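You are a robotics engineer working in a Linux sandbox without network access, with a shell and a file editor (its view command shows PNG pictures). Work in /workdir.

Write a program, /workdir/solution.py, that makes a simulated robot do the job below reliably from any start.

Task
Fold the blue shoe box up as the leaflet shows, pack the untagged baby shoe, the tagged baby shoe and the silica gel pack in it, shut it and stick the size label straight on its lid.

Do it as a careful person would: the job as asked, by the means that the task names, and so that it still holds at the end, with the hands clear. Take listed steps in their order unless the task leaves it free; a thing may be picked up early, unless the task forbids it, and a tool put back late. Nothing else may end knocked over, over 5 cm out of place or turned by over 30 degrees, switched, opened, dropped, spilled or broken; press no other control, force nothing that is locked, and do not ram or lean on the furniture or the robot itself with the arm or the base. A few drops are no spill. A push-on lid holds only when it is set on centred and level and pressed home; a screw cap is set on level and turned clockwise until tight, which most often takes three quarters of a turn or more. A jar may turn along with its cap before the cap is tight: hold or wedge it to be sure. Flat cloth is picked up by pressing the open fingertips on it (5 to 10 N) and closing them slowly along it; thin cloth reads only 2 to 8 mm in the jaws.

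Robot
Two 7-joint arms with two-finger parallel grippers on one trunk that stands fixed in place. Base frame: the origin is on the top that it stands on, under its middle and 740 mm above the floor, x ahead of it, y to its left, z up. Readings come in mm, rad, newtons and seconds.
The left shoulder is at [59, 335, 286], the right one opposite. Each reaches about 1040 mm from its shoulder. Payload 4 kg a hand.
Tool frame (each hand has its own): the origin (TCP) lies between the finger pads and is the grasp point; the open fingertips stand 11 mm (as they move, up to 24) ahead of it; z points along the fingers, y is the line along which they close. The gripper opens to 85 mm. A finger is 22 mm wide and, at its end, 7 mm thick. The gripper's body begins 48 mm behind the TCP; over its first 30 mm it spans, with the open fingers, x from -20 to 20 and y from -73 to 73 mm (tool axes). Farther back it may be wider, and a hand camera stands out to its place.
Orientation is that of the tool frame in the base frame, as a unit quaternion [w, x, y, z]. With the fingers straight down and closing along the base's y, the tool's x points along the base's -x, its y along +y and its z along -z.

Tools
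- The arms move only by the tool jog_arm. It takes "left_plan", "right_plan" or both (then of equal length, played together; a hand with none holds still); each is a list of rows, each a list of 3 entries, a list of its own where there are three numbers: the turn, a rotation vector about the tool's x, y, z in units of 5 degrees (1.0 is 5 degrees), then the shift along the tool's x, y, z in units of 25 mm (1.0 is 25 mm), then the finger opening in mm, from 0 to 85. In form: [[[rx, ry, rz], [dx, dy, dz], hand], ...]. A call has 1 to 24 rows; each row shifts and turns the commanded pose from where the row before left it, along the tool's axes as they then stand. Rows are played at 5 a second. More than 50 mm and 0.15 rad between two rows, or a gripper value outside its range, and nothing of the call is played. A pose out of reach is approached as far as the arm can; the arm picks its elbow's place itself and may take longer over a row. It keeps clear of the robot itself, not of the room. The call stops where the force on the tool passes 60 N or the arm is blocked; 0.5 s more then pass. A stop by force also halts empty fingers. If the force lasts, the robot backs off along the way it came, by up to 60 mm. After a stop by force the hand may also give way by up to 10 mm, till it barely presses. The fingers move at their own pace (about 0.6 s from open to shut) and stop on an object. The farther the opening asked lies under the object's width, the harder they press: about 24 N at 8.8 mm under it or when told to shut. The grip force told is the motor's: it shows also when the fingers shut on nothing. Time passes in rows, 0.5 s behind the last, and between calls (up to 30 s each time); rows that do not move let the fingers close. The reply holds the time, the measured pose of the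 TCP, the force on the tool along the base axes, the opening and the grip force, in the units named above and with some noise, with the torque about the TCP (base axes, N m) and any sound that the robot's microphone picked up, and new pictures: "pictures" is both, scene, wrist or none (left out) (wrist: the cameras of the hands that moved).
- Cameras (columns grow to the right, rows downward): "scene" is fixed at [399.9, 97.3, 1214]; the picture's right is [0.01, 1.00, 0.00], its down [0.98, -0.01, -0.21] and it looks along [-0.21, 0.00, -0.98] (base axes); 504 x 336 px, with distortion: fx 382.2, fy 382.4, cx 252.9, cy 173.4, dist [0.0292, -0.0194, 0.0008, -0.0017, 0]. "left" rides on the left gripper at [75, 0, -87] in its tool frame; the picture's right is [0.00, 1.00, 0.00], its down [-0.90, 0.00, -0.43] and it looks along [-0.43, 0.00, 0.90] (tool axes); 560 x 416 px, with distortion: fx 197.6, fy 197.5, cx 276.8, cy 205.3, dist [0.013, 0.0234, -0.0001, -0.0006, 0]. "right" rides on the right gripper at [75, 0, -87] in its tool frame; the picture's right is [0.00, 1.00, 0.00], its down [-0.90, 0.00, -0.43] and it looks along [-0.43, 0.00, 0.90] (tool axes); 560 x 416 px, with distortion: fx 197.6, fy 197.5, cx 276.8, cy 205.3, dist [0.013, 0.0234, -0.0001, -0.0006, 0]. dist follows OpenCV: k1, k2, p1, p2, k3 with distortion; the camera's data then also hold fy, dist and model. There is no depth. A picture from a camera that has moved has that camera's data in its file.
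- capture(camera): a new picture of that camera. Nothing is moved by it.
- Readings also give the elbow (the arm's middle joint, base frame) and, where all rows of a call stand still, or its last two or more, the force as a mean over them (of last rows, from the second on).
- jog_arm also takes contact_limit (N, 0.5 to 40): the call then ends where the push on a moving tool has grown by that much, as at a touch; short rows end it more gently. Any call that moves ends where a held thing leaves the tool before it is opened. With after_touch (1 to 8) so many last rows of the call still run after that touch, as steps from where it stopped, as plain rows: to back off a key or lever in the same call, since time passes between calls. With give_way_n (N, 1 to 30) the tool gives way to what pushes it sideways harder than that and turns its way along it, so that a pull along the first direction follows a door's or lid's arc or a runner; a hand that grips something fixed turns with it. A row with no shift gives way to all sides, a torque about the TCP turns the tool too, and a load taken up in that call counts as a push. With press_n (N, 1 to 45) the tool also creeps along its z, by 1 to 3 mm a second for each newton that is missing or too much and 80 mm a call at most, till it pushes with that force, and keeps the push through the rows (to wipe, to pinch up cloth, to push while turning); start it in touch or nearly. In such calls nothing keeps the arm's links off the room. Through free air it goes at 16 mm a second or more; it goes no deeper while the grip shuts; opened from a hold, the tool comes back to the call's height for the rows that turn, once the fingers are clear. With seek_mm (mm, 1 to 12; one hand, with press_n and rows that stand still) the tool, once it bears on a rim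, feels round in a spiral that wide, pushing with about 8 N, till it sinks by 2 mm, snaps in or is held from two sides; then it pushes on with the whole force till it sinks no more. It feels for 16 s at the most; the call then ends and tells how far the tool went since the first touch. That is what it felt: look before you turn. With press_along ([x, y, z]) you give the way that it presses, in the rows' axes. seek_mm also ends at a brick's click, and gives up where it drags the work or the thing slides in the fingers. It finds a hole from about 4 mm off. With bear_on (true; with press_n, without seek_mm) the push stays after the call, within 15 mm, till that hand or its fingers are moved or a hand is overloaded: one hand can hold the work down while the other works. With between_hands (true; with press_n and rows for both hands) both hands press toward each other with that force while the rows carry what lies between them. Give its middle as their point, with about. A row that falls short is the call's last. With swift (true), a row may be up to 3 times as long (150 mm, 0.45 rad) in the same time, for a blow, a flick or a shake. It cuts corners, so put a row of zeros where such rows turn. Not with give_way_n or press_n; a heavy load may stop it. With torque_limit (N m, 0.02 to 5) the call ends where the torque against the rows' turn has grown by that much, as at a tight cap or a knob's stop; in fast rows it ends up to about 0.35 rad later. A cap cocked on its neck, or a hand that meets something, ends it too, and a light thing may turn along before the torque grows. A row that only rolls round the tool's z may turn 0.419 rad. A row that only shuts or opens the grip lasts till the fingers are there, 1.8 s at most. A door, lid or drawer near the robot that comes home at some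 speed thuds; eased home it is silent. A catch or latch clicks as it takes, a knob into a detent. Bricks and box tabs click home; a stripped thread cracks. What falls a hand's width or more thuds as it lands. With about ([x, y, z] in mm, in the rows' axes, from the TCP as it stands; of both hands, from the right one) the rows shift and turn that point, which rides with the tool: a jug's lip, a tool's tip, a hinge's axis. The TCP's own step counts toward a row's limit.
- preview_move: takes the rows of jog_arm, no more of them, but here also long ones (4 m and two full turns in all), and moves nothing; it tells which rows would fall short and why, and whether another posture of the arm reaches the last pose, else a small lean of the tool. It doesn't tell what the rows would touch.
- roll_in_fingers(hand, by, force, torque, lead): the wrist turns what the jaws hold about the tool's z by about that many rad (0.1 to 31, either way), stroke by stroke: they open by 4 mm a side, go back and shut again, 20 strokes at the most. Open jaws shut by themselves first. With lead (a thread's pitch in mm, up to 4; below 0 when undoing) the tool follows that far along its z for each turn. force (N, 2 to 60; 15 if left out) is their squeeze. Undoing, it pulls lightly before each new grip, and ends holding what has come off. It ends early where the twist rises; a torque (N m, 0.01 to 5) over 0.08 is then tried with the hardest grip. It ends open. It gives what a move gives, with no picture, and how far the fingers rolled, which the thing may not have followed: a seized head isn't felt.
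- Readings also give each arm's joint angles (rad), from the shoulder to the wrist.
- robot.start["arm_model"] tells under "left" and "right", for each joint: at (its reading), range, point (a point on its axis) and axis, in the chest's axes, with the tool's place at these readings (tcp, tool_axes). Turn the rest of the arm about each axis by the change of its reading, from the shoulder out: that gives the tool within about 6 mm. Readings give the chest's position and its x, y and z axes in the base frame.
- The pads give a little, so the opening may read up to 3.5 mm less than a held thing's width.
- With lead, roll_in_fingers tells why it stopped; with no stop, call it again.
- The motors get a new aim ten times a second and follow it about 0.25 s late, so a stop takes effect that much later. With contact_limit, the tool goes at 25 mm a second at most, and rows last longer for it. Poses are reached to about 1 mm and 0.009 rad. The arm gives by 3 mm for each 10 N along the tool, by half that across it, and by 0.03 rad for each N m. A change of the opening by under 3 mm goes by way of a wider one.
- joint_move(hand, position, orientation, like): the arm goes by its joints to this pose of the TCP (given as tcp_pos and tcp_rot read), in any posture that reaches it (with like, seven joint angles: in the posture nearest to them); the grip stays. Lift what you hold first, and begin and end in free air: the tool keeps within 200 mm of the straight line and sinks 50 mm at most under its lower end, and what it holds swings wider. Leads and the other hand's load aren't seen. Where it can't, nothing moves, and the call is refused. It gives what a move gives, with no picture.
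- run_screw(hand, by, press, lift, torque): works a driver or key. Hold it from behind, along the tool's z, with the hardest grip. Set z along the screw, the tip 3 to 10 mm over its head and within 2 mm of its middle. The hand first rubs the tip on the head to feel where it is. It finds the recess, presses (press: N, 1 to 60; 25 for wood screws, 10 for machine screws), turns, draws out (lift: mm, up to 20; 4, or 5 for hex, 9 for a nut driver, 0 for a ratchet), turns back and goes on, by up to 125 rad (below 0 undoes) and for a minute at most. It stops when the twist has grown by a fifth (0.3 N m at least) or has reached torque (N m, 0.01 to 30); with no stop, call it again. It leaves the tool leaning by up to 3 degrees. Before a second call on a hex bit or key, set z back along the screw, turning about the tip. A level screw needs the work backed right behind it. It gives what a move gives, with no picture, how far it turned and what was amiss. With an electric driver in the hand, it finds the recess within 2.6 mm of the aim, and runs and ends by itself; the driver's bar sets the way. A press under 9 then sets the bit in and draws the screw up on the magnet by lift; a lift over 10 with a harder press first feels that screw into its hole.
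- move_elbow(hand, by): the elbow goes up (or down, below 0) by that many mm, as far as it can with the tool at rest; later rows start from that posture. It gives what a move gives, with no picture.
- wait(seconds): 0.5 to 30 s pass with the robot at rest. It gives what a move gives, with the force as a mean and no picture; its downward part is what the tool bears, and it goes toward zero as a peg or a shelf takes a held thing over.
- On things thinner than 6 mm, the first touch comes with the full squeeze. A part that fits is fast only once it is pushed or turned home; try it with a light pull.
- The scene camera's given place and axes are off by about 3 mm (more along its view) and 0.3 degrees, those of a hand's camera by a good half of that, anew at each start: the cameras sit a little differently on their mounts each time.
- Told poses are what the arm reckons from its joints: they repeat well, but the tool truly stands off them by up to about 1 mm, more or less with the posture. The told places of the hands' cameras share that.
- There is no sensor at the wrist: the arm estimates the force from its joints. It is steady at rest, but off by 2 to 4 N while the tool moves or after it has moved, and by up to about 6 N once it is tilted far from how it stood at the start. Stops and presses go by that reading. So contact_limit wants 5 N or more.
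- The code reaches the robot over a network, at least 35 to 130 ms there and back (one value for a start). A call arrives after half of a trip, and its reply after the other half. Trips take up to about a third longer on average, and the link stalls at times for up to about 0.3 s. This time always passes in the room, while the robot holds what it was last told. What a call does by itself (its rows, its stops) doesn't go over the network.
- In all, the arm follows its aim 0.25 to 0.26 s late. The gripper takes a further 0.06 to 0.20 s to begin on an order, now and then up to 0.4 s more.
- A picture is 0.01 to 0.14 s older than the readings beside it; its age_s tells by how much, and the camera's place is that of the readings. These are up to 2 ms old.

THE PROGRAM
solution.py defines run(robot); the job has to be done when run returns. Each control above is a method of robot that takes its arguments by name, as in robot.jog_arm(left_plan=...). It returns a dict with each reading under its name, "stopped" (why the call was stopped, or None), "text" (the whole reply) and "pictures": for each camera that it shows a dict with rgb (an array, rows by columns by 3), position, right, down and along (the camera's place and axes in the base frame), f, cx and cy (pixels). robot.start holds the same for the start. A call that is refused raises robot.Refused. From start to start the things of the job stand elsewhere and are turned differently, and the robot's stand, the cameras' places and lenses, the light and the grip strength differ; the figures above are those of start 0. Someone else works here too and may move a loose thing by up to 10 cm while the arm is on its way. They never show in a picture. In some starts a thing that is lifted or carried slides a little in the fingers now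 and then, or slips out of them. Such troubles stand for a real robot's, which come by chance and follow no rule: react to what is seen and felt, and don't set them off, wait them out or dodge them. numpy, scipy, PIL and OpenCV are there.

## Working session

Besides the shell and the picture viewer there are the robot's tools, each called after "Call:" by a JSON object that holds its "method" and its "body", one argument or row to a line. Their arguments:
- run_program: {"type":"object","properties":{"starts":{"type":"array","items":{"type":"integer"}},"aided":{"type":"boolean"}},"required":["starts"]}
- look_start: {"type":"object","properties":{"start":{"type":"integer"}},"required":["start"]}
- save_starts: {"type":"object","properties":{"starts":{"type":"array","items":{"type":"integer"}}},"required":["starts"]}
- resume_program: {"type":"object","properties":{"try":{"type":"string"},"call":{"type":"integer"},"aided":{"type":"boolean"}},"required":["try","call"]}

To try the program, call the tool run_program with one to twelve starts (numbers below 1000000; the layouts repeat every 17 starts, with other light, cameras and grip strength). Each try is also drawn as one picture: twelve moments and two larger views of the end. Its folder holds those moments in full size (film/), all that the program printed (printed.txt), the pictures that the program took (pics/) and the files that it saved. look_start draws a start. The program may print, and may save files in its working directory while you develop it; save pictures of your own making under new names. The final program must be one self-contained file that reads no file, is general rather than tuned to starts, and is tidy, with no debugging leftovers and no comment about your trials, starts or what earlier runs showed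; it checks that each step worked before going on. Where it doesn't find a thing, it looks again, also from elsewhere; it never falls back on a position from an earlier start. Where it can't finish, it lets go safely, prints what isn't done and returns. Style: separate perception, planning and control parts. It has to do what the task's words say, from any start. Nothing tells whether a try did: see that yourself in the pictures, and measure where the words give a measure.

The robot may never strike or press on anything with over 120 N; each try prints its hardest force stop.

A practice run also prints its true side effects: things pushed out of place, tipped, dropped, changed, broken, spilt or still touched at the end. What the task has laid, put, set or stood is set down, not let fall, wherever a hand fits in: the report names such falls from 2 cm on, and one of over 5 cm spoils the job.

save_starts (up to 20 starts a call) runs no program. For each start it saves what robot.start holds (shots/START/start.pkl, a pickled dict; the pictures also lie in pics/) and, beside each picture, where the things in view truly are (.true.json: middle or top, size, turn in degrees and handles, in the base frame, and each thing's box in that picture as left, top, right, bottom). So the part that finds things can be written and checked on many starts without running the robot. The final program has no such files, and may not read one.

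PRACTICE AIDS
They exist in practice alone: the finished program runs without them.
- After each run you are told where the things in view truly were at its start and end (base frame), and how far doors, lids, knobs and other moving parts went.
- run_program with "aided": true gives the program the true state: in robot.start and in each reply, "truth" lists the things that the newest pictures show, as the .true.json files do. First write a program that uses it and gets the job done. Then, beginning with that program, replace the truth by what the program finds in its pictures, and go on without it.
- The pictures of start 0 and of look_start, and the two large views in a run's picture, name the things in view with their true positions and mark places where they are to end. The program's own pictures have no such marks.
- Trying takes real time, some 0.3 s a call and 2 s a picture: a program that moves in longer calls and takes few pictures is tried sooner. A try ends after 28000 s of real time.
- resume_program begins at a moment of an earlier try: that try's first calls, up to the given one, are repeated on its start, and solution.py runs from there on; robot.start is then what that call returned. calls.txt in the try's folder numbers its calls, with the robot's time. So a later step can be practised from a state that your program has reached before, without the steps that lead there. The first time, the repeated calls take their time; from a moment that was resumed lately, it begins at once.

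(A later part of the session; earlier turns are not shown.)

```bash
cd /workdir; cp -r p p_061; cat p/c2_scripts.py
```

```text
# ======================================================================================
# Planning: the moves that fold the box
#
# All are given in the box's frame, for a working hand on its +u side and a holding hand that comes
# from the other side; `on_side` mirrors them.
# ======================================================================================

OUT, IN = 0, 180                            # azimuths on the working hand's side
UPRIGHT = down(FRONT)
WALL_MIDDLE = 104.5                         # u of a finished side wall


def on_side(side, way):
    return way if side > 0 else way._replace(p=way.p * (-1, 1, 1), R=way.R * np.outer((-1, 1, 1), (1, -1, 1)))


class Script(NamedTuple):
    """Named runs of waypoints for the two hands, and the edge that the working hand lifts first."""
    work: dict
    hold: dict = {}
    edge: object = None

    def ways(self):
        """All waypoints of the working hand and of the holding hand."""
        return sum(self.work.values(), self.edge.ways() if self.edge else []), sum(self.hold.values(), [])


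class Crease:
    """Places measured outward from a crease; the jaws close across it.

    A flat panel is lifted by pushing the outer finger against its free edge and swinging it up by
    friction. It springs back part of the way, which leaves room for the finger to run under it.
    """

    def __init__(self, point, azimuth, length, camera):
        self.point, self.azimuth, self.length, self.R = vec(*point, 0), azimuth, length, down(camera)
        self.out = spin(azimuth)[:, 0]
        self.outer = 1 if self.R[:, 1] @ self.out > 0 else -1

    def finger(self, out, z, tilt, width=55, which=1, **pace):
        """The tip of the outer finger (which = 1) or the inner one (-1) at this place."""
        return tips_at(self.point + self.out * out + (0, 0, z), lean(self.azimuth, tilt) @ self.R, width,
                       which * self.outer, **pace)

    def jaws(self, out, z, width, tilt=0, **pace):
        return tcp_at(self.point + self.out * out + (0, 0, z), lean(self.azimuth, tilt) @ self.R, width, **pace)

    def above(self):
        return self.finger(self.length + 9, 120, 6)

    def at_edge(self, out, z, level, **pace):
        """The deeper the outer finger reaches, the more the hand leans, so that the inner one clears the card."""
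        return self.finger(out, z, 5 - 1.5 * level, **pace)

    def beside(self, level=0):
        return [self.at_edge(self.length + 9, 15, level), self.at_edge(self.length + 9, level, level, step=6)]

    def against(self, out, level):
        return self.at_edge(out, level, level, step=5)

    def arc(self, edge, squeeze, level=0):
        """Swing up the edge that was felt at `edge`, pressed in by `squeeze`."""
        angles = (1.5, 3.5, 6, 10, 15, 21, 28, 35, 42, 50, 58)[:11 if self.length > 76 else 10]
        radii = self.length - np.interp(angles, [0, 12, 40, 70], [squeeze, squeeze + 1.5, squeeze + 1.5, 5])
        ways = [self.at_edge(edge - self.length + radius * cos(angle), radius * sin(angle) + level + 0.7, level)
                for angle, radius in zip(angles, radii)]
        off, angle = self.length + 16, angles[-1] - 5
        return ways + [self.finger(off * cos(angle), off * sin(angle), 10), self.finger(self.length + 9, 45, 20)]

    def ramp(self):
        """Run the outer finger under the lifted panel and stand it up between the jaws."""
        scale = self.length / 75
        return [self.finger(self.length + 1, 6, 20, step=20), self.finger(self.length - 11, 7, 20),
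                self.finger(43.5 * scale, 25 * scale, 20, step=12), self.finger(23.5 * scale, 38 * scale, 15, step=15),
                self.finger(9.5, 42 * scale, 5)]

    def ways(self):
        return [self.above()] + self.beside() + self.arc(self.length, 5)


def tip_corner(R):
    """How far the lowest corner of the shut fingertips lies under their middle."""
    return 11 * abs(R[2, 0]) + 7 * abs(R[2, 1])


def pressing(point, R, depth=3):
    """Shut fingertips that come down on the flat card, and leave it again."""
    over, near = tips_at((*point, 110), R, 0), tips_at((*point, 14), R, 0)
    return {'start': [over], 'press': [near, tips_at((*point, -depth), R, 0, step=6)],
            'leave': [near.paced(8), over]}


def wall_grip(z, width, v=-5, **pace):
    return tcp_at((min(WALL_MIDDLE, 109.8 - width / 2), v, z), UPRIGHT, width, **pace)


def front_wall_script():
    """The wall is folded far over and held there, so that it springs back to about upright."""
    wall = Crease((80, -66.5), FRONT, 75, OUT)

    def over(angle):
        return wall.finger(60 * cos(angle) + 1.5 * sin(angle), 1.5 + 60 * sin(angle) - 1.5 * cos(angle), 0)

    return Script({'fold': [wall.finger(83, 45, 20), *wall.ramp(), wall.finger(-10, 58, 0, step=15),
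                            *map(over, (110, 120, 130, 136, 142, 148, 154))],
                   'leave': [*map(over, (140, 125, 110, 95)), wall.jaws(0, 64, 40, rows=2), wall.jaws(0, 125, 40)]},
                  pressing((-22, 20), lean(IN, 15) @ lean(BACK, 6) @ UPRIGHT, depth=5),
                  Crease((45, -66.5), FRONT, 75, OUT))


def back_wall_script():
    """The wall is raised by its ear, which the hand then keeps to hold the box."""
    ear = Crease((105, 97), OUT, 63, BACK)

    def held(wall, fold, rise=0):
        turn = lean(FRONT, wall) @ lean(OUT, 90 - fold)
        return tips_at(vec(105, 66.5, 1.5 + rise) + turn @ (0, 10, 36), turn @ lean(BACK, 50) @ down(BACK), 0)

    loose = held(88, 55, 1).opened(24)
    return Script({'pinch': [*ear.ramp(), ear.jaws(0, 56, 20, rows=2), held(0, 90).opened(20, 1), held(0, 90).opened(0)],
                   'raise': [*(held(wall, 90) for wall in (3, 7, 12, 18, 25, 33, 41, 48)),
                             *map(held, (55, 62, 68, 74, 80, 86, 93), (85, 78, 71, 64, 58, 55, 55))],
                   'bear': [held(93, 55, -10).paced(4)],
                   'leave': [held(88, 55, 1).paced(4), *(held(88, fold, 1) for fold in (75, 100, 80, 60)),
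                             loose, loose.drawn_back(110), tips_at((200, -20, 130), lean(OUT, 15) @ UPRIGHT, 0)]},
                  pressing((-50, 28), lean(FRONT, 15) @ UPRIGHT), ear)


def ears_script(back_ear_out, low=16):
    """Both ears of a side are pushed far in, so that they stay across the end of the floor."""
    def tips(u, v, z, out, forward, **pace):
        return tips_at((u, v, z), lean(FRONT, forward) @ lean(OUT, out) @ UPRIGHT, 0, **pace)

    def behind_ear(angle, z=low, radius=42, gap=15):
        return tips(105 + radius * cos(angle) + gap * sin(angle), -67.5 + radius * sin(angle) - gap * cos(angle), z,
                    25, -8 * max(0, angle - 60) / 90)

    def astride(u, v, width, z=46, **pace):
        """The jaws astride the front wall, the outer finger at (u, v)."""
        return Crease((u, 0), FRONT, 0, OUT).finger(-v, z, 0, width, **pace)

    if back_ear_out:
        behind = [(200, 0, 110, 30, 0), (195, 45, 40, 47, 0), (195, 92, 24, 47, 0), (158, 90, 22, 47, 0),
                  (157, 70, 22, 47, 0), (155, 50, 22, 47, 0), (148, 32, 22, 45, 8), (132, 20, 24, 35, 14),
                  (112, 16, 28, 25, 18), (90, 20, 32, 20, 22)]
    else:
        behind = [(190, 5, 110, 15, 20), (170, 38, 26, 15, 20), (150, 30, 24, 15, 20), (132, 20, 24, 15, 20),
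                  (112, 16, 28, 15, 20), (90, 20, 32, 15, 22)]
    return Script({
        'start': [tips(*behind[0])],
        'back': [*(tips(*place) for place in behind[1:]), tips(74, 32, 36, 15, 24), tips(66, 44, 38, 15, 25),
                 tips(65, 47, 38, 15, 25, rows=5), tips(80, 15, 45, 15, 22), tips(90, 0, 95, 15, 15),
                 tips(170, -70, 120, 20, 0), behind_ear(-40, 110, 50, 30)],
        'front': [behind_ear(-40, 110, 50, 30), behind_ear(-40, low, 50, 30),
                  *map(behind_ear, (*range(-30, 121, 15), 105, 90, 75, 60)), behind_ear(60, 100, gap=28),
                  astride(165, -84, 58, 110)],
        'squeeze': [astride(165, -84, 58), astride(108, -84, 58, step=12), astride(106, -68.5, 45, rows=2),
                    astride(72, -68.5, 45, step=12), astride(72, -68.5, 30), astride(72, -68.5, 16, rows=4)],
        'leave': [astride(72, -68.5, 30), astride(72, -68.5, 45, rows=2), astride(104, -68.5, 45, step=12),
                  astride(130, -78, 54, step=12), astride(134, -78, 54, 120)]})


def side_wall_script():
    """The side panel is raised by its inner wall, which is then rolled in over the ears and squeezed flat."""
    inner, middle = Crease((186.5, -5), OUT, 79, FRONT), Crease((0, -5), OUT, 0, FRONT)

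    def carried(angle, width=0, **pace):
        tilt, grip = 10 * (angle - 20) / 68, 56 - 3 * (angle - 20) / 68
        return middle.jaws(108 + 81.8 * cos(angle + 1) - grip * sin(tilt), 1.5 + 81.8 * sin(angle + 1) + grip * cos(tilt),
                           width, -tilt, **pace)

    def pushing(u, z, tilt, width, **pace):
        return middle.finger(u, z, tilt, width, which=-1, **pace)

    return Script({
        'pinch': [inner.finger(80, 6, 20, step=20), inner.finger(67, 7, 20), inner.finger(45, 30, 20, step=12),
                  inner.finger(22, 52, 15, step=15), inner.finger(3, 62, 5), carried(20, 20, rows=2), carried(20, rows=3)],
        'raise': [*map(carried, (28, 36, 45, 54, 63, 72, 80, 86, 89, 89, 89))],
        'let go': [carried(89, 40, rows=2), inner.jaws(-60, 135, 60), inner.jaws(-30, 130, 60), inner.jaws(0, 120, 60),
                   inner.jaws(10, 175, 60), inner.jaws(70, 170, 0, 15)],
        'tip in': [pushing(235, 95, 15, 0), pushing(175, 95, 15, 0, step=20), pushing(135, 105, 15, 0, step=15),
                   pushing(105, 110, 12, 0, step=15), pushing(84, 104, 8, 0, step=12), pushing(70, 92, 0, 0, step=12),
                   pushing(66, 82, -8, 0, rows=3)],
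        'straddle': [*(pushing(66, 82, -8, width) for width in range(6, 73, 6)), pushing(66, 80, 0, 72),
                     pushing(66, 78, 8, 72)],
        'roll': [pushing(*place) for place in ((66, 78, 12, 62), (66, 77, 12, 53), (66, 76, 12, 45), (66, 72, 10, 44),
                                               (66, 66, 8, 44), (67, 60, 6, 43))],
        'flatten': [pushing(*place) for place in ((69, 54, 4, 41), (72, 48, 2, 38), (76, 43, 0, 34), (80, 39, 0, 30),
                                                  (85, 36, 0, 25), (90, 34, 0, 20), (95, 33, 0, 15))]},
        edge=Crease((186.5, 20), OUT, 79, FRONT))


def latch_press(width, depth):
    """With the jaws set to this width, press the wall's top down with the palm, and come up again."""
    return [wall_grip(36, 13.5, rows=2), wall_grip(36, width, rows=3), wall_grip(depth, width, step=8),
            wall_grip(depth, width, rows=2), wall_grip(36, width, rows=2)]


LID_CREASE = vec(0, 66.5 + 75.5 * cos(85), 1.5 + 75.5 * sin(85))     # with the back wall at 85 degrees
LID_OPEN = -5                               # the lid's lean toward the front, from the vertical


def flap_script():
    """The lid's flap is pinched at its corner and folded far over."""
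    def held(fold, width=0, **pace):
        turn = lean(FRONT, LID_OPEN + fold)
        corner = LID_CREASE + lean(FRONT, LID_OPEN) @ (0, 0, 129) + turn @ (60, 0, 36)
        return tips_at(corner, turn @ lean(OUT, 45) @ down(OUT), 0, **pace)._replace(width=width)

    def wall(z, width, **pace):
        return tips_at((-WALL_MIDDLE, -2 - (z - 54) * 0.47, z), lean(FRONT, 25) @ UPRIGHT, width, **pace)

    return Script({'start': [held(0, 50).drawn_back(90)], 'pinch': [held(0, 50, step=20), held(0, rows=3)],
                   'fold': [*map(held, (*range(8, 105, 8), *[108] * 6))],
                   'leave': [*map(held, (96, 84, 72, 60)), held(58, 30, rows=3), held(58, 30).drawn_back(80)]},
                  {'start': [wall(120, 23)], 'pinch': [wall(54, 23, step=20), wall(54, 0, rows=3)],
                   'leave': [wall(54, 23, rows=3), wall(120, 23)]})


def wing_script():
    """A wing is folded in and carries the lid forward until it dips inside the side wall."""
    def held(lid, fold, width=0, **pace):
        tip = lean(FRONT, lid)
        turn = tip @ spin(-fold)
        return tips_at(LID_CREASE + tip @ (97, 0, 0) + turn @ (54, 0, 72), turn @ lean(OUT, 22) @ down(OUT), 0,
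                       **pace)._replace(width=width)

    loose = held(40, 92, 20, rows=3)
    aside = loose.drawn_back(55).shifted((70, 0, 30))
    return Script({'start': [held(LID_OPEN, 0, 40).drawn_back(70)],
                   'pinch': [held(LID_OPEN, 0, 40, step=20), held(LID_OPEN, 0, rows=4)],
                   'fold': [held(LID_OPEN, fold) for fold in (*range(7, 92, 7), 97, 97)],
                   'lower': [held(lid, np.interp(lid, [30, 42], [96, 92])) for lid in (3, 10, 17, 24, 30, 35, 40)],
                   'leave': [loose, loose.drawn_back(45), aside._replace(R=lean(FRONT, 40) @ spin(-92) @ lean(OUT, 5) @ down(OUT))],
                   'away': [tips_at((230, -90, 220), lean(FRONT, 20) @ UPRIGHT, 85)]})


def lid_script():
    """One finger on the lid and one on the flap fold the flap under; the lid is lowered so and pushed shut."""
    def astride(lid, fold, width=None, tilt=None, **pace):
        crease = Crease((20, 0), BACK, 0, OUT)
        _, v, z = LID_CREASE + lean(FRONT, lid) @ (0, 1.5, 129 - 47)
        return crease.finger(v, z, 90 - lid - fold / 2 if tilt is None else -tilt,
                             94 * cos(fold / 2) + 3 * sin(fold / 2) if width is None else width, **pace)

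    def on_lid(z, **pace):
        return tips_at((0, -45, z), UPRIGHT, 85, **pace)

    return Script({'start': [tips_at((170, -40, 290), lean(FRONT, 10) @ down(-20), 85), astride(41, 57, 85).drawn_back(70)],
                   'take': [astride(41, 57, 85).drawn_back(1, step=15)],
                   'fold': [*(astride(42, fold) for fold in (62, 68, 75, 82, 90)),
                            *(astride(44, fold) for fold in (98, 106, 113, 120, 125, 125))],
                   'lower': [astride(lid, 125) for lid in (48, 52, 55, 58, 61)],
                   'tuck': [astride(lid, 0, width, tilt, rows=rows) for lid, width, tilt, rows in (
                       (63, 49, 29, 1), (64.5, 52, 24, 2), (65.5, 56, 19, 1), (66, 62, 16, 2), (67, 74, 16, 1), (68, 85, 16, 3))],
                   'again': [astride(lid, 0, 85, tilt) for lid, tilt in ((62, 10), (55, 0), (48, -10), (44, -15))],
                   'push': [astride(lid, 0, 85, 16) for lid in (72, 76, 80, 84, 88, 90, 92, 92)],
                   'leave': [astride(90, 0, 85, 16).drawn_back(60), on_lid(140)],
                   'press': [on_lid(84), on_lid(72, step=4), on_lid(72, rows=8), on_lid(100, step=10), on_lid(160)]})
```

```bash
cd /workdir; cat p/d1_arms.py p/d2_cell.py p/d3_crew.py
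```

```text
# ======================================================================================
# Control
# ======================================================================================

class Arms:
    """Plays waypoints on the robot and keeps track of what each hand was last told."""

    def __init__(self, robot):
        self.robot = robot
        self.reading = robot.start
        self.clicks = 0
        self.told = {hand: self.measured(hand, min(85., self.width(hand))) for hand in HANDS}

    def measured(self, hand, width=None):
        w, x, y, z = self.reading[hand + '_tcp_rot']
        return Way(vec(*self.reading[hand + '_tcp_pos']), Rotation.from_quat([x, y, z, w]).as_matrix(),
                   self.told[hand].width if width is None else width)

    def width(self, hand):
        return self.reading[hand + '_width']

    def force(self, hand):
        return vec(*self.reading[hand + '_ft_force'])

    def lag(self, hand):
        """How far the hand is pushed off the place it was told."""
        return self.measured(hand).p - self.told[hand].p

    def roll(self, hand):
        """The last joint's angle, in the sense of arm_posture."""
        return math.degrees(self.reading[hand + '_joint angles'][6]) * (-1 if hand == 'left' else 1)

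    def wait(self, seconds):
        self._note(self.robot.wait(seconds=seconds))

    def picture(self, camera):
        return self.robot.capture(camera=camera)['pictures'][camera]

    def move(self, frame, plans, touch=None, carrying=False):
        """Move the hands through waypoints given in a frame. Tells whether a touch ended the move."""
        return self.play({hand: in_rows(self.told[hand], [frame.way(way) for way in ways])
                          for hand, ways in plans.items()}, touch, carrying)

    def play(self, paths, touch=None, carrying=False):
        """Play waypoints that lie one row apart; the shorter path waits at its end."""
        for attempt in range(8):
            length = max(map(len, paths.values()))
            paths = {hand: path + path[-1:] * (length - len(path)) for hand, path in paths.items()}
            for first in range(0, length, 24):
                self._jog({hand: path[first:first + 24] for hand, path in paths.items()}, touch)
                stopped, text = self.reading['stopped'], self.reading['text']
                if stopped or 'out of reach' in text:
                    break
            else:
                return False
            self._after_stop(paths)
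            let_go = re.search(r'stopped in row (\d+).*held thing left', text)
            if let_go and carrying:
                raise Slipped('the thing slipped out of the fingers')
            if let_go:
                told = first + int(let_go.group(1)) - 1
                row = min(told, 1 + min(range(told, max(first, told - 3) - 1, -1), key=lambda row: sum(
                    round(self.told[hand].apart(path[row])) for hand, path in paths.items())))
            elif 'out of reach' in text:
                row = min(first + 24, length) - 1
                if any(norm(self.told[hand].p - path[row].p) > 20 for hand, path in paths.items()):
                    raise OutOfReach('a pose was out of reach')
                if attempt and row == length - 1:
                    return False
            elif touch is None:
                raise Blocked('a hand was blocked')
            else:
                return True
            paths = {hand: straight(self.told[hand], path[row]) + path[row + 1:] for hand, path in paths.items()}
        raise Trouble('a move was stopped again and again')

    def unwind(self, hand, goal):
        """Rise, and go to a pose in free air by the joints, so that the arm stands elbow up again."""
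        self._jog({hand: straight(self.told[hand], self.told[hand].shifted((0, 0, max(1, goal.p[2] - self.told[hand].p[2]))))})
        x, y, z, w = Rotation.from_matrix(goal.R).as_quat()
        reach = goal.p - SHOULDER[hand]
        heading = math.atan2(reach[1], reach[0]) * (-1 if hand == 'left' else 1)
        self._note(self.robot.joint_move(hand=hand, position=goal.p.tolist(), orientation=[w, x, y, z],
                                         like=[heading, 0.2, 0, 1.6, 0, 1.3, 0]))
        self.told[hand] = self.measured(hand)

    def _note(self, reading):
        self.reading = reading
        self.clicks += reading['text'].count('click')

    def _jog(self, paths, touch=None):
        call = {} if touch is None else {'contact_limit': touch}
        for hand, path in paths.items():
            rows = []
            for way in path:
                last = self.told[hand]
                turn = Rotation.from_matrix(last.R.T @ way.R).as_rotvec(degrees=True)
                rows.append([(turn / 5).tolist(), (last.R.T @ (way.p - last.p) / 25).tolist(), float(way.width)])
                self.told[hand] = way
            call[hand + '_plan'] = rows
        self._note(self.robot.jog_arm(**call))

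    def _after_stop(self, moved):
        """A stop leaves both hands told to stay where they are; a hand that held on is told again."""
        stopped = self.reading['stopped']
        idle = {hand: self.told[hand] for hand in HANDS if hand not in moved}
        for hand in HANDS if stopped else moved:
            self.told[hand] = self.measured(hand)
        for hand, way in idle.items():
            if norm(way.p - self.told[hand].p) > 2.5:
                self._jog({hand: straight(self.told[hand], way.paced(8))[:24]})
                if self.reading['stopped']:
                    self.told = {each: self.measured(each) for each in HANDS}



SURE = 0.85                                 # the score from which a close view is believed
CREASE_PLAY = {name: 5 if 'ear' in name[0] else 3 for name in PANELS if name != 'floor'}


class Cell:
    """The robot at its table: what it knows of the things there, how it finds them and how it gets about."""

    def __init__(self, robot):
        self.arms = Arms(robot)
        self.eyes = Eyes(self.arms)
        self.box, self.folds = None, {}
        self.things = {}                    # the frames of those that are still on the table
        self.packed = {}                    # the frames, in the box's frame, of those that lie in it
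        self.loads = {}                     # spheres (tool frame) round what a hand carries
        self.table = None

    def room(self, but=None):
        return sum((thing_solids(name, frame) for name, frame in self.things.items() if name != but), Solids(clutter=self.table))

    def around(self, but=None):
        """Everything that stands on the table."""
        return self.room(but) + STAND + (box_solids(self.box, self.folds) if self.box else Solids())

    def route_to(self, hand, goal, other_at=None):
        """Cost and rows of the hand's way to the goal, while the other hand stands at a waypoint."""
        solids = self.around() + TABLE_TOP + (arm_solids(other(hand), other_at) if other_at else Solids())
        return route(hand, self.arms.told[hand], self.arms.roll(hand), goal, solids, self.loads.get(hand))

    def travel(self, goals):
        """Take the hands through free air to these waypoints; arms that have wound themselves up begin afresh."""
        try:
            self._travel(goals)
        except OutOfReach:
            for hand in goals:
                self.arms.unwind(hand, lookout(hand, PARKED))
            self._travel(goals)

    def _travel(self, goals):
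        """The hands go together where they cannot meet, else in the better order."""
        told, carrying = self.arms.told, bool(self.loads)
        if len(goals) == 2:
            paths = {hand: self.route_to(hand, goal)[1] for hand, goal in goals.items()}
            if gap_between(paths) > min(40, *(gap_between({hand: [ways[hand]] for hand in HANDS}) - 2 for ways in (told, goals))):
                self.arms.play(paths, carrying=carrying)
                return
        orders = []
        for order in itertools.permutations(goals):
            at, cost, paths = dict(told), 0, {}
            for hand in order:
                effort, paths[hand] = self.route_to(hand, goals[hand], at[other(hand)])
                at[hand] = goals[hand]
                cost += effort + 3 * short(30, gap_between({each: [at[each]] for each in HANDS}))
            orders.append((cost, paths))
        for hand, path in min(orders, key=lambda order: order[0])[1].items():
            self.arms.play({hand: path}, carrying=hand in self.loads)

    def travel_alone(self, hand, goal):
        """Take one hand there, and the other one out of its way."""
        self.travel({hand: goal, other(hand): lookout(other(hand), PARKED)})

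    def view_from(self, place):
        self.travel({hand: lookout(hand, place) for hand in HANDS})
        return self.eyes.views((*HANDS, 'scene'))

    def close_view(self, point, distance=130):
        hand, way = viewpoint(point, distance, self.around(), self.arms.told, {hand: self.arms.roll(hand) for hand in HANDS})
        self.travel_alone(hand, way)
        return self.eyes.view(hand)

    def view_box(self):
        """Bring both hands to where they see the box from its two ends."""
        goals = {}
        for side in (1, -1):
            hand = hand_on(self.box, side)
            goals.update([viewpoint(self.box.place((160 * side, -30, 0)), 230, self.around(), {hand: self.arms.told[hand]},
                                    {hand: self.arms.roll(hand)})])
        self.travel(goals)

    def shapes(self, but=None):
        """Convex pieces that cover the things found so far."""
        frames = {**self.things, **{name: self.box.frame(slot) for name, slot in self.packed.items()}}
        pieces = [piece for name, frame in frames.items() if name != but for piece in thing_shape(name, frame)]
        for hand, (middles, radii) in self.loads.items():
            way = self.arms.measured(hand)
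            pieces += [capsule(middle, middle, radius + 8) for middle, radius in zip(middles @ way.R.T + way.p, radii)]
        return pieces

    def survey(self, first_pictures):
        """Find the blank, the things and the table, and calibrate the hands' cameras on the blank."""
        views = [self.eyes.view(camera, picture) for camera, picture in first_pictures.items()]
        for count, place in enumerate(LOOKOUTS):
            views += self.view_from(place)
            self.eyes.balance(views)
            blank = find_blank(views) if count else None
            if blank:
                break
        else:
            raise Trouble('the flat box was not found')
        self.box = blank.frame
        blank = box_model({}).placed(self.box)[0][1]
        self.table = TableMap(views, blank)
        self.view_box()
        views += self.eyes.views(HANDS)
        self.eyes.balance(views)
        self.box = fit(views, box_model({}), self.box, calibrate=(*HANDS, 'scene')).frame
        for name in (UNTAGGED, TAGGED, GEL, LABEL):
            self.search(name, views)
        self.table = TableMap(views, blank + self.shapes())

    def candidates(self, name, views, hints=()):
        found = find_thing(name, [view.without(self.shapes(but=name)) for view in views], hints)
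        return [(each.frame, score) for each, score in found
                if score > (0.2 if self.table.inside(each.frame.origin) > -40 else SURE)]

    def recognise(self, name, view, hint):
        """Note the thing's frame if the view surely shows it near the hint."""
        for frame, score in self.candidates(name, [view], [hint]):
            if score > SURE and norm(frame.origin - hint.origin) < 130:
                turned = name == GEL and abs(wrap(frame.yaw - hint.yaw)) > 90
                self.things[name] = frame.frame(Frame(0, 0, 180 * turned))
                return True
        return False

    def expect_unmoved(self, name, hand):
        """A last look, from just before the thing."""
        found = fit([self.eyes.view(hand)], thing_model(name), self.things[name], slack=8)
        if found.quality < 0.25 or norm(found.frame.origin - self.things[name].origin) > 10:
            raise Trouble(f'the {name} is no longer where it was')

    def search(self, name, views=()):
        """Look closely where the thing was last seen or where the views suggest it, then from elsewhere."""
        views, hints = list(views), [self.things[name]] if name in self.things else []
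        for place in (*LOOKOUTS, None):
            hints += [frame for frame, _ in (self.candidates(name, views)[:2] if views else ())]
            for _ in range(3):
                if hints:
                    hint = hints.pop(0)
                    close = self.close_view(hint.origin + (0, 0, LABEL_HEIGHT if name == LABEL else 25))
                    if self.recognise(name, close, hint):
                        return
                    hints[:0] = [frame for frame, score in self.candidates(name, [close])[:1]
                                 if score > 0.5 and norm(frame.origin - hint.origin) > 25]
            if place is not None:
                views, hints = views[-6:] + self.view_from(place), []
        raise Trouble(f'the {name} was not found')

    def look_at_box(self, doubts=None, cameras=HANDS, slack=8):
        """Measure the box's frame, thought to be off by `slack` at most, and its creases.

        `doubts` lists the angles that some creases may have. Returns the angles of all creases.
        """
        doubts = doubts or {}
        views = [view.without(self.shapes()) for view in self.eyes.views(cameras)]
        for crease, angles in doubts.items():
            self.folds[crease] = likeliest_fold(views, self.box, self.folds, crease, angles)
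        model = box_model(self.folds, CREASE_PLAY)
        found = locate(views, model, [self.box], slack) if slack > 8 else fit(views, model, self.box, slack=slack)
        if found.quality < 0.55:
            views += [view.without(self.shapes()) for view in self.eyes.views({*HANDS, 'scene'} - set(cameras))]
            seeds = [self.box.frame(Frame(*shift)) for shift in itertools.product((-70, 0, 70), (-70, 0, 70), (-15, 0, 15))]
            found = max(fit(views, model, self.box, slack=slack), locate(views, model, seeds, 24),
                        key=lambda each: each.quality * each.support)
        if found.quality < 0.4:
            raise Trouble('the box was lost from sight')
        self.box = found.frame
        self.folds.update({crease: found.details[crease] for crease in doubts})
        return found.details

    def look_at_front_ear(self, hand, side, doubts=None):
        self.look_at_box(doubts)
        angle = self.folds['front ear', side] = front_ear_fold(self.eyes.latest[hand], self.box, side)
        return angle

    def look_at_label(self, hand, frame, hold):
        """How the label has shifted in the fingers, which hold it over this frame."""
        way = self.arms.measured(hand)
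        model = held_label_model(frame.local(way.p + way.R[:, 2] * fingertip(0)), 90 - hold.tilt, LABEL_GRIP)
        views = self.eyes.views((other(hand), 'scene'))
        starts = [Model(model.parts, {**model.details, 'yaw': (yaw, 10), 'y': (y, 6)}) for yaw in (0, -14, 14) for y in (0, 7)]
        found = max((fit(views, start, frame, slack=0.01) for start in starts), key=lambda each: each.quality)
        if found.quality < 0.35:
            raise Slipped('the label is not in the fingers')
        return Frame(*(found.details[name] for name in ('x', 'y', 'yaw')))

    def let_go(self, hands=HANDS):
        """Open the fingers a little and take the hands back along them."""
        for hand in hands:
            self.loads.pop(hand, None)
            way = self.arms.measured(hand, min(85., self.arms.width(hand) + 18))
            if way.p[2] < 280:
                back = way.drawn_back(60, step=15)
                try:
                    self.arms.move(BASE, {hand: [way.opened(way.width), back, back.shifted((0, 0, 60), step=20)]}, touch=20)
                except Trouble:
                    continue


class Crew:
    """The two hands at a script: the one on the given side of the box works, the other one holds."""

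    def __init__(self, cell, side, script):
        self.cell, self.arms, self.side, self.script = cell, cell.arms, side, script
        self.worker, self.holder = hand_on(cell.box, side), hand_on(cell.box, -side)

    def approach(self, work=None, hold=None):
        """Travel to these waypoints."""
        self.cell.travel({hand: self.cell.box.way(on_side(self.side, way))
                          for hand, way in ((self.worker, work), (self.holder, hold)) if way is not None})

    def move(self, ways, hand=None, **how):
        return self.arms.move(self.cell.box, {hand or self.worker: [on_side(self.side, way) for way in ways]}, **how)

    def work(self, *names, **how):
        return self.move([way for name in names for way in self.script.work[name]], **how)

    def hold(self, *names):
        self.move([way for name in names for way in self.script.hold[name]], self.holder)

    def tip_holder(self, angle):
        """Lean the holding hand farther to the box's front, about its fingertips."""
        way = self.arms.told[self.holder]
        tips = way.p + way.R[:, 2] * fingertip(0)
        self.arms.move(BASE, {self.holder: [way.turned(lean(self.cell.box.yaw + FRONT, angle), tips)._replace(rows=3)]})

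    def expect_card(self, what, hand=None, limits=(1.8, 6.5)):
        if not limits[0] < self.arms.width(hand or self.worker) < limits[1]:
            raise Trouble(f'{what} is not between the fingers')

    def lift_edge(self):
        """Feel for the panel's free edge, press against it and swing it up."""
        edge, box = self.script.edge, self.cell.box
        out = spin(box.yaw) @ (edge.out * (self.side, 1, 1))
        spot = box.place((edge.point + edge.out * edge.length) * (self.side, 1, 1))
        level = -4 if self.cell.table.inside(spot) < -30 else -0.7
        for squeeze in (5.2, 6.8, 8.4):
            told = edge.length - 7
            self.move(edge.beside(level) + [edge.against(told, level)])
            for _ in range(4):
                felt = told + self.arms.lag(self.worker) @ out
                if felt - told > squeeze - 0.8:
                    break
                told = felt - squeeze - 0.5
                self.move([edge.against(told, level)])
            arc = edge.arc(felt, felt - told, level)
            self.move(arc[:6])
            if norm(self.arms.lag(self.worker)) > 2.5:
                self.move(arc[6:])
                return
            self.move([edge.finger(edge.length + 9, 25, 6)])
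        raise Trouble('the edge of a panel could not be lifted')
```

```bash
cd /workdir; cat rp.py | head -80; for s in 23 25 30 19; do echo "=== $s"; awk '/== step 9/,/== step 10/' runs/061_start$s/log.txt | cut -c1-230 | tail -32; done
```

```text
from ptest import *
import zlib,functools
exec(open('/workdir/p/d2_cell.py').read())
@functools.lru_cache(8)
def looks(run): return pickle.loads(zlib.decompress(open(f'/workdir/runs/{run}/looks.z','rb').read()))
def getview(run,i,final=False):
    L=looks(run); d=L[i]; files=sorted(glob.glob(f'/workdir/runs/{run}/pics/*.png'),key=lambda f:int(os.path.basename(f).split('_')[0])); n0=sum('/000_' in f for f in files)
    f=f"/workdir/runs/{run}/pics/000_{d['camera']}.png" if d['index']==0 else files[n0+d['index']-1]
    assert f.endswith(d['camera']+'.png'),(f,d['camera'])
    c=tools.load(f); e=[x for x in L if x['camera']==d['camera']][-1] if final else d
    v=View(d['camera'],c,e['cast'],dict(e['mounts']),[p*1. for p in d['cover']]); v.d=d
    v.rgb=cv2.undistort(c['rgb'],np.array([[c['f'],0,c['cx']],[0,c['fy'],c['cy']],[0,0,1]]),c['dist']); return v
def cls(v,c):
    w=copy.copy(v); w.rgb=np.uint8(np.clip(v.colour[c]*100+128+40*np.sign(v.colour[c]),0,255))[...,None].repeat(3,2); return w
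def err(F,T,per=360): return vec(*T.local(F.origin)[:2],(F.yaw-T.yaw+per/2)%per-per/2).round(1)
def label(im,t): cv2.putText(im,str(t),(5,18),0,.6,(255,255,0),2); return im
def show(run,ids,cols=3,z=1,cover=False): mosaic([label(draw(getview(run,i),z=z,cover=cover),i) for i in ids],cols)
=== 23
=== 25
=== 30
=== 19
```

```bash
cd /workdir; grep -n "== step" runs/061_start23/log.txt; for s in 23 25; do echo "=== $s"; tail -42 runs/061_start$s/log.txt | cut -c1-250; done
```

```text
=== 23
  SEE#63 silica gel pack True (array([102.8,  24.3,  57.2]), array([1.5, 0. , 0.2])) ([102.0, 23.0, 13.0], 57.0, 0)
 179 t419 come_to> 1 l [103.  24. 140.] r127 r [ 330. -560.  330.] r7
 180 t420 pack 2 l e[-0.1 -1.3  0.7] F[0. 1. 0.] w52.5 r119
  NEAR#64 silica gel pack q1.00 n56 [-0.4  0.1 -0.6] [-1.5  0.  -0.2]
 182 t423 pack 6 l e[-0.6 -0.8  1.1] F[-1. -0. -2.] w52.5 r113
 183 t425 pack 6 l e[-0.4 -0.9  1.6] F[ 0. -1. -2.] w30.4 r116
 184 t431 pack 22 l e[-0.  -0.4  0.3] F[-0. -1. -1.] w30.4 r92
  LOOK#65 pack moved[ 0.1 -0.5  0.2] err[1.2 0.4 0.4] q0.96 n295 0.5s front=90/90 back=86/- rfe=90/- rbe=90/90 ro=90/90 rt=90/88 ri=90/92 lfe=90/- lbe=90/- lo=91/- lt=90/- li=90/- 
 187 t432 pack 2 l e[-0.3 -0.6  0.2] F[-3.  0. -0.] w30.4 r89
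 188 t436 pack 7 l e[-1.  -0.8 -0. ] F[ 1. -1. -1.] w30.4 r73
 189 t439 pack 8 l e[-0.5 -0.6  1. ] F[-0.  0. -1.] w38.1 r95
  INBOX untag [-22.8  31.5 -90. ] z[3.0, 65.0] tilt0 tagge [-23.4 -28.5 -91. ] z[3.0, 65.0] tilt0 silic [71.4 -1.6 -1. ] z[3.0, 28.0] tilt0
== 9 shut the box call 189 t439
 190 t443 fold_flap> 15 r [178.   0. 321.] r-101 l [355. 219. 142.] r-3
  LOOK#67 fold_flap moved[-1.6  1.  -0.5] err[-0.4  1.4 -0. ] q0.95 n451 0.5s front=91/90 back=81/- rfe=90/90 rbe=88/90 ro=89/90 rt=89/88 ri=90/92 lfe=90/- lbe=87/- lo=91/- lt=91/- li=90/- 
 193 t446 fold_flap 7 l e[-0.7 -1.1  0.1] F[ 1. -1. -2.] w9.6 r-6
 194 t449 fold_flap 8 r e[ 0.1  0.5 -0.9] F[-1. -0. -0.] w2.9 r-57
 196 t457 fold_flap 32 r e[-0.9  0.  -2.3] F[ 1.  2. -2.] w30.1 r-100
 197 t459 fold_flap 5 l e[-1.4 -0.9  1.2] F[-2. -1. -3.] w22.7 r-3
 198 t462 shut_lid> 12 l [240. 320. 235.] r46 r [175. -46. 235.] r-120
  LOOK#69 shut_lid moved[ 0.2  1.  -0.5] err[ 2.1  0.8 -0.5] q0.86 n379 0.4s front=89/- back=83/- flap?=54/55 rfe=90/- rbe=89/90 ro=90/- rt=90/86 ri=90/- lfe=90/- lbe=90/90 lo=89/90 lt=90/86 li=90/94 
 201 t466 shut_lid 8 l e[-0.4 -0.8  0.5] F[ 1. -1. -1.] w2.9 r33 r e[ 0.2  0.7 -1.6] F[-1.  1.  0.] w2.9 r-111
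 202 t471 shut_lid 23 l e[-1.  -1.8  0.5] F[ 1. -0. -2.] w2.9 r-7 r e[-0.1 -0.5  0.7] F[-2.  1. -0.] w2.9 r-12
  TIGHT shut_lid  left reach -10 at 4/8 [384. 201. 130.] [622. 112.   4.] roll 4 at 4
 203 t473 shut_lid 8 l e[-1.3 -1.6 -0. ] F[-2. -1. -4.] w20.0 r-13
 204 t478 shut_lid 20 l e[-1.2 -1.8  0.3] F[-0.  1. -1.] w85.1 r156
 205 t481 shut_lid 12 r e[-1.1 -0.2 -2.1] F[-2.  1. -2.] w85.1 r-9
   ! 206 ['stopped in row 11 (left hand): the held thing left the tool; the commanded pose is now the measured one']
 208 t489 shut_lid 26 l e[ 0.2 -0.6  0.2] F[-2.  0.  1.] w85.1 r109
  LOOK#71 shut_lid moved[ 2.3 21.5 -0.2] err[ 0.6 -0.8  0.3] q0.93 n463 0.6s front=89/89 back=88/- lid?=73/74 flap?=58/57 rfe=90/90 rbe=90/- rw=89/89 ro=89/90 rt=90/86 ri=90/93 lfe=90/- lbe=90/- lw=89/89 lo=92/- lt=90/86 li=90/- 
 211 t492 shut_lid 6 l e[ 0.4 -0.4  0.1] F[-0.  1. -2.] w84.8 r144
 213 t498 shut_lid 26 l e[ 0.2 -0.7  1.3] F[-1.  2.  2.] w85.1 r107
  LOOK#73 shut_lid moved[ 2.8 19.1  1.3] err[ 3.2 -9.3 -0.4] q0.57 n280 0.6s front=73/89 back=82/- lid?=80/75 flap?=95/57 rfe=89/90 rbe=88/- rw=89/89 ro=92/90 rt=90/86 ri=90/93 lfe=90/90 lbe=90/- lw=89/89 lo=88/- lt=90/- li=90/- 
 216 t504 shut_lid 22 l e[-0.2 -0.8  0.9] F[ 0. -1. -1.] w85.1 r40
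  LOOK#75 shut_lid moved[ 2.7 -3.   2.6] err[  3.5 -20.8   0.2] q0.53 n397 1.8s front=91/89 back=66/87 lid=87/67 flap=87/44 rfe=90/- rbe=90/- rw=89/89 ro=91/90 rt=90/85 ri=90/94 lfe=86/90 lbe=90/- lw=89/89 lo=77/90 lt=92/85 li=92/- 
 220 t510 shut_lid 18 l e[-0.3 -0.4  1. ] F[-1. -0. -2.] w85.1 r39
 221 t512 view_box> 8 l [306. 292. 241.] r54 r [268. -26. 241.] r5
  LOOK#78 shut_lid moved[ 1.3 38.3  0.5] err[0.5 1.9 0.6] q0.81 n512 1.9s front=80/90 back=91/- lid?=65/68 flap=58/50 rfe=90/- rbe=90/- rw=89/89 ro=92/90 rt=90/85 ri=90/94 lfe=90/90 lbe=87/- lw=89/89 lo=91/90 lt=93/85 li=94/95 
  TROUBLE Trouble('the lid did not stay folded') ['shut', 'shut_lid', 'expect_fold']
  state#81 {'lt': 85, 'lo': 90, 'flap': 50, 'lw': 89, 'ri': 94, 'lfe': 90, 'li': 95, 'rw': 89, 'ro': 90, 'front': 90, 'lid': 68, 'rt': 85}
 228 t521 let_go 10 l e[-0.8 -0.4  0.9] F[-1.  0. -2.] w85.1 r53
 229 t527 let_go 10 r e[0.5 0.6 0.4] F[-1.  2. -4.] w85.1 r1
=== 25
  SEE#63 silica gel pack True (array([ 160.3, -324.9,   17.8]), array([ 0. ,  1. , -0.2])) ([160.0, -324.0, 13.0], -162.0, 0)
 170 t390 come_to> 1 l [ 192. -315.  137.] r73 r [ 330. -560.  330.] r-3
 171 t390 pack 2 l e[-0.2  0.5 -0.5] F[ 2. -0.  0.] w52.4 r71
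  NEAR#64 silica gel pack q1.00 n41 [-0.3 -0.3  0.6] [0.  1.  0.2]
 173 t393 pack 5 l e[ 0.   1.1 -0.5] F[ 0. -1.  0.] w52.4 r69
 174 t396 pack 6 l e[-0.2  0.5 -0.6] F[ 2. -1.  1.] w30.0 r71
 175 t400 pack 14 l e[-0.2 -0.2 -0.6] F[ 1. -1. -2.] w30.0 r69
  LOOK#65 pack moved[-0.9 -0.3 -0.2] err[ 0.4 -1.2 -0.5] q0.96 n205 0.5s front=89/- back=85/- rfe=90/- rbe=90/- ro=90/- rt=90/- ri=90/- lfe=86/90 lbe=90/90 lo=89/90 lt=90/87 li=90/92 
 178 t402 pack 2 l e[-0.3 -0.1 -1.2] F[-0. -1. -0.] w30.0 r65
 179 t405 pack 7 l e[-1.1 -0.2 -0.9] F[ 1.  0. -0.] w30.0 r41
 180 t408 pack 8 l e[ 0.1 -0.2 -0.7] F[ 1. -0.  0.] w38.0 r72
  INBOX untag [24.  30.6 89. ] z[3.0, 65.0] tilt0 tagge [ 23.5 -29.4  91. ] z[3.0, 65.0] tilt0 silic [ -71.7   -2.5 -180. ] z[3.0, 28.0] tilt0
== 9 shut the box call 180 t408
 181 t412 fold_flap> 15 r [176.   2. 321.] r-78 l [356. 218. 142.] r-15
  LOOK#67 fold_flap moved[-0.5  0.9  0.2] err[-0.1 -0.3 -0.3] q0.92 n434 0.6s front=94/90 back=80/- rfe=90/90 rbe=91/90 ro=89/90 rt=90/86 ri=90/93 lfe=90/- lbe=88/- lo=90/- lt=91/- li=90/- 
 184 t415 fold_flap 7 l e[-0.8 -0.3 -1.9] F[ 2. -0. -2.] w9.6 r-19
 185 t418 fold_flap 8 r e[-0.5 -0.1 -0.4] F[-0. -0. -0.] w2.9 r-76
 187 t425 fold_flap 32 r e[-1.   0.7 -0.5] F[-2. -1. -1.] w30.0 r-85
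 188 t428 fold_flap 5 l e[-0.3 -0.2 -1.4] F[ 2. -1.  0.] w23.7 r-15
 189 t431 shut_lid> 12 l [241. 322. 235.] r44 r [174. -45. 235.] r-164
  LOOK#69 shut_lid moved[-3.5  1.8 -0.3] err[-2.5  0.7  0.4] q0.86 n348 0.4s front=89/- back=82/- flap?=57/55 rfe=90/- rbe=90/90 ro=87/90 rt=90/86 ri=90/- lfe=90/- lbe=89/90 lo=92/90 lt=90/87 li=90/- 
 192 t435 shut_lid 8 l e[ 0.4 -1.1 -2.3] F[ 3. -0.  1.] w2.9 r24 r e[-0.9 -0.2 -0.7] F[-1. -0. -1.] w2.9 r-146
 193 t440 shut_lid 23 l e[ 0.2 -1.1 -1. ] F[ 1. -0.  3.] w3.2 r-19 r e[-0.9 -0.9 -0.7] F[-2. -2. -2.] w2.9 r-14
  TIGHT shut_lid  left reach -9 at 3/7 [383. 198. 130.] [621. 112.   4.] roll 4 at 3
 194 t442 shut_lid 7 l e[ 0.4 -0.5 -2.3] F[ 0. -0. -1.] w20.0 r-24
 195 t448 shut_lid 20 l e[ 0.1 -0.9 -1.7] F[ 1. -1.  0.] w85.2 r75
 196 t451 shut_lid 11 r e[-1.6 -0.6 -1.4] F[ 0. -1.  0.] w84.8 r-13
   ! 197 ['stopped in row 16 (left hand): the held thing left the tool; the commanded pose is now the measured one']
 198 t457 shut_lid 26 l e[ 0.5  0.8 -0.3] F[2. 1. 3.] w85.2 r66
  LOOK#71 shut_lid moved[-0.6 21.3 -0.3] err[-0.8 -1.   0.1] q0.95 n441 0.6s front=89/89 back=90/- lid?=71/72 flap?=61/59 rfe=90/90 rbe=90/- rw=89/89 ro=89/90 rt=90/86 ri=90/94 lfe=90/- lbe=90/- lw=89/89 lo=89/- lt=90/- li=90/- 
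 201 t460 shut_lid 6 l e[ 0.3  0.8 -0.4] F[2. 0. 0.] w85.2 r75
 203 t466 shut_lid 26 l e[-0.2  0.4 -0. ] F[1. 1. 2.] w85.2 r66
  LOOK#73 shut_lid moved[-0.6 30.5  0.1] err[-0.7 -0.9  0.2] q0.73 n435 2.0s front=88/89 back=89/88 lid?=69/74 flap?=95/59 rfe=90/90 rbe=90/- rw=89/89 ro=89/90 rt=90/85 ri=90/94 lfe=90/90 lbe=90/- lw=89/89 lo=90/- lt=90/87 li=90/- 
 207 t473 shut_lid 22 l e[ 0.1  0.7 -0.5] F[ 1. -2. -1.] w85.2 r6
  LOOK#76 shut_lid moved[-0.3  5.9  0.2] err[-0.8 -1.1 -0.6] q0.56 n420 1.9s front=87/89 back=89/88 lid=95/64 flap=83/49 rfe=90/- rbe=90/- rw=89/- ro=89/90 rt=90/- ri=90/- lfe=90/90 lbe=86/- lw=89/89 lo=91/90 lt=90/86 li=90/- 
 211 t479 shut_lid 18 l e[ 0.8  0.5 -0.1] F[ 1. -1. -1.] w85.2 r10
 212 t482 view_box> 8 l [293. 281. 241.] r18 r [234. -34. 241.] r-3
  LOOK#79 shut_lid moved[ 2.4 13.1 -1.5] err[ 1.  -1.3 -0.2] q0.78 n376 0.5s front=89/89 back=90/- lid?=69/70 flap=88/23 rfe=90/- rbe=90/- rw=89/88 ro=90/90 rt=90/83 ri=90/96 lfe=90/90 lbe=90/- lw=89/89 lo=88/90 lt=89/86 li=90/94 
  TROUBLE Trouble('the lid did not stay folded') ['shut', 'shut_lid', 'expect_fold']
  state#81 {'ri': 96, 'lfe': 90, 'lo': 90, 'rw': 88, 'flap': 23, 'li': 94, 'rt': 83, 'lw': 89, 'lid': 70, 'lt': 86, 'front': 89, 'ro': 90}
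 218 t489 let_go 11 l e[ 0.2 -0.  -0.2] F[ 1. -1. -1.] w85.2 r27
 219 t495 let_go 11 r e[-0.2  0.1 -0.2] F[-0. -0. -0.] w84.8 r-7
```

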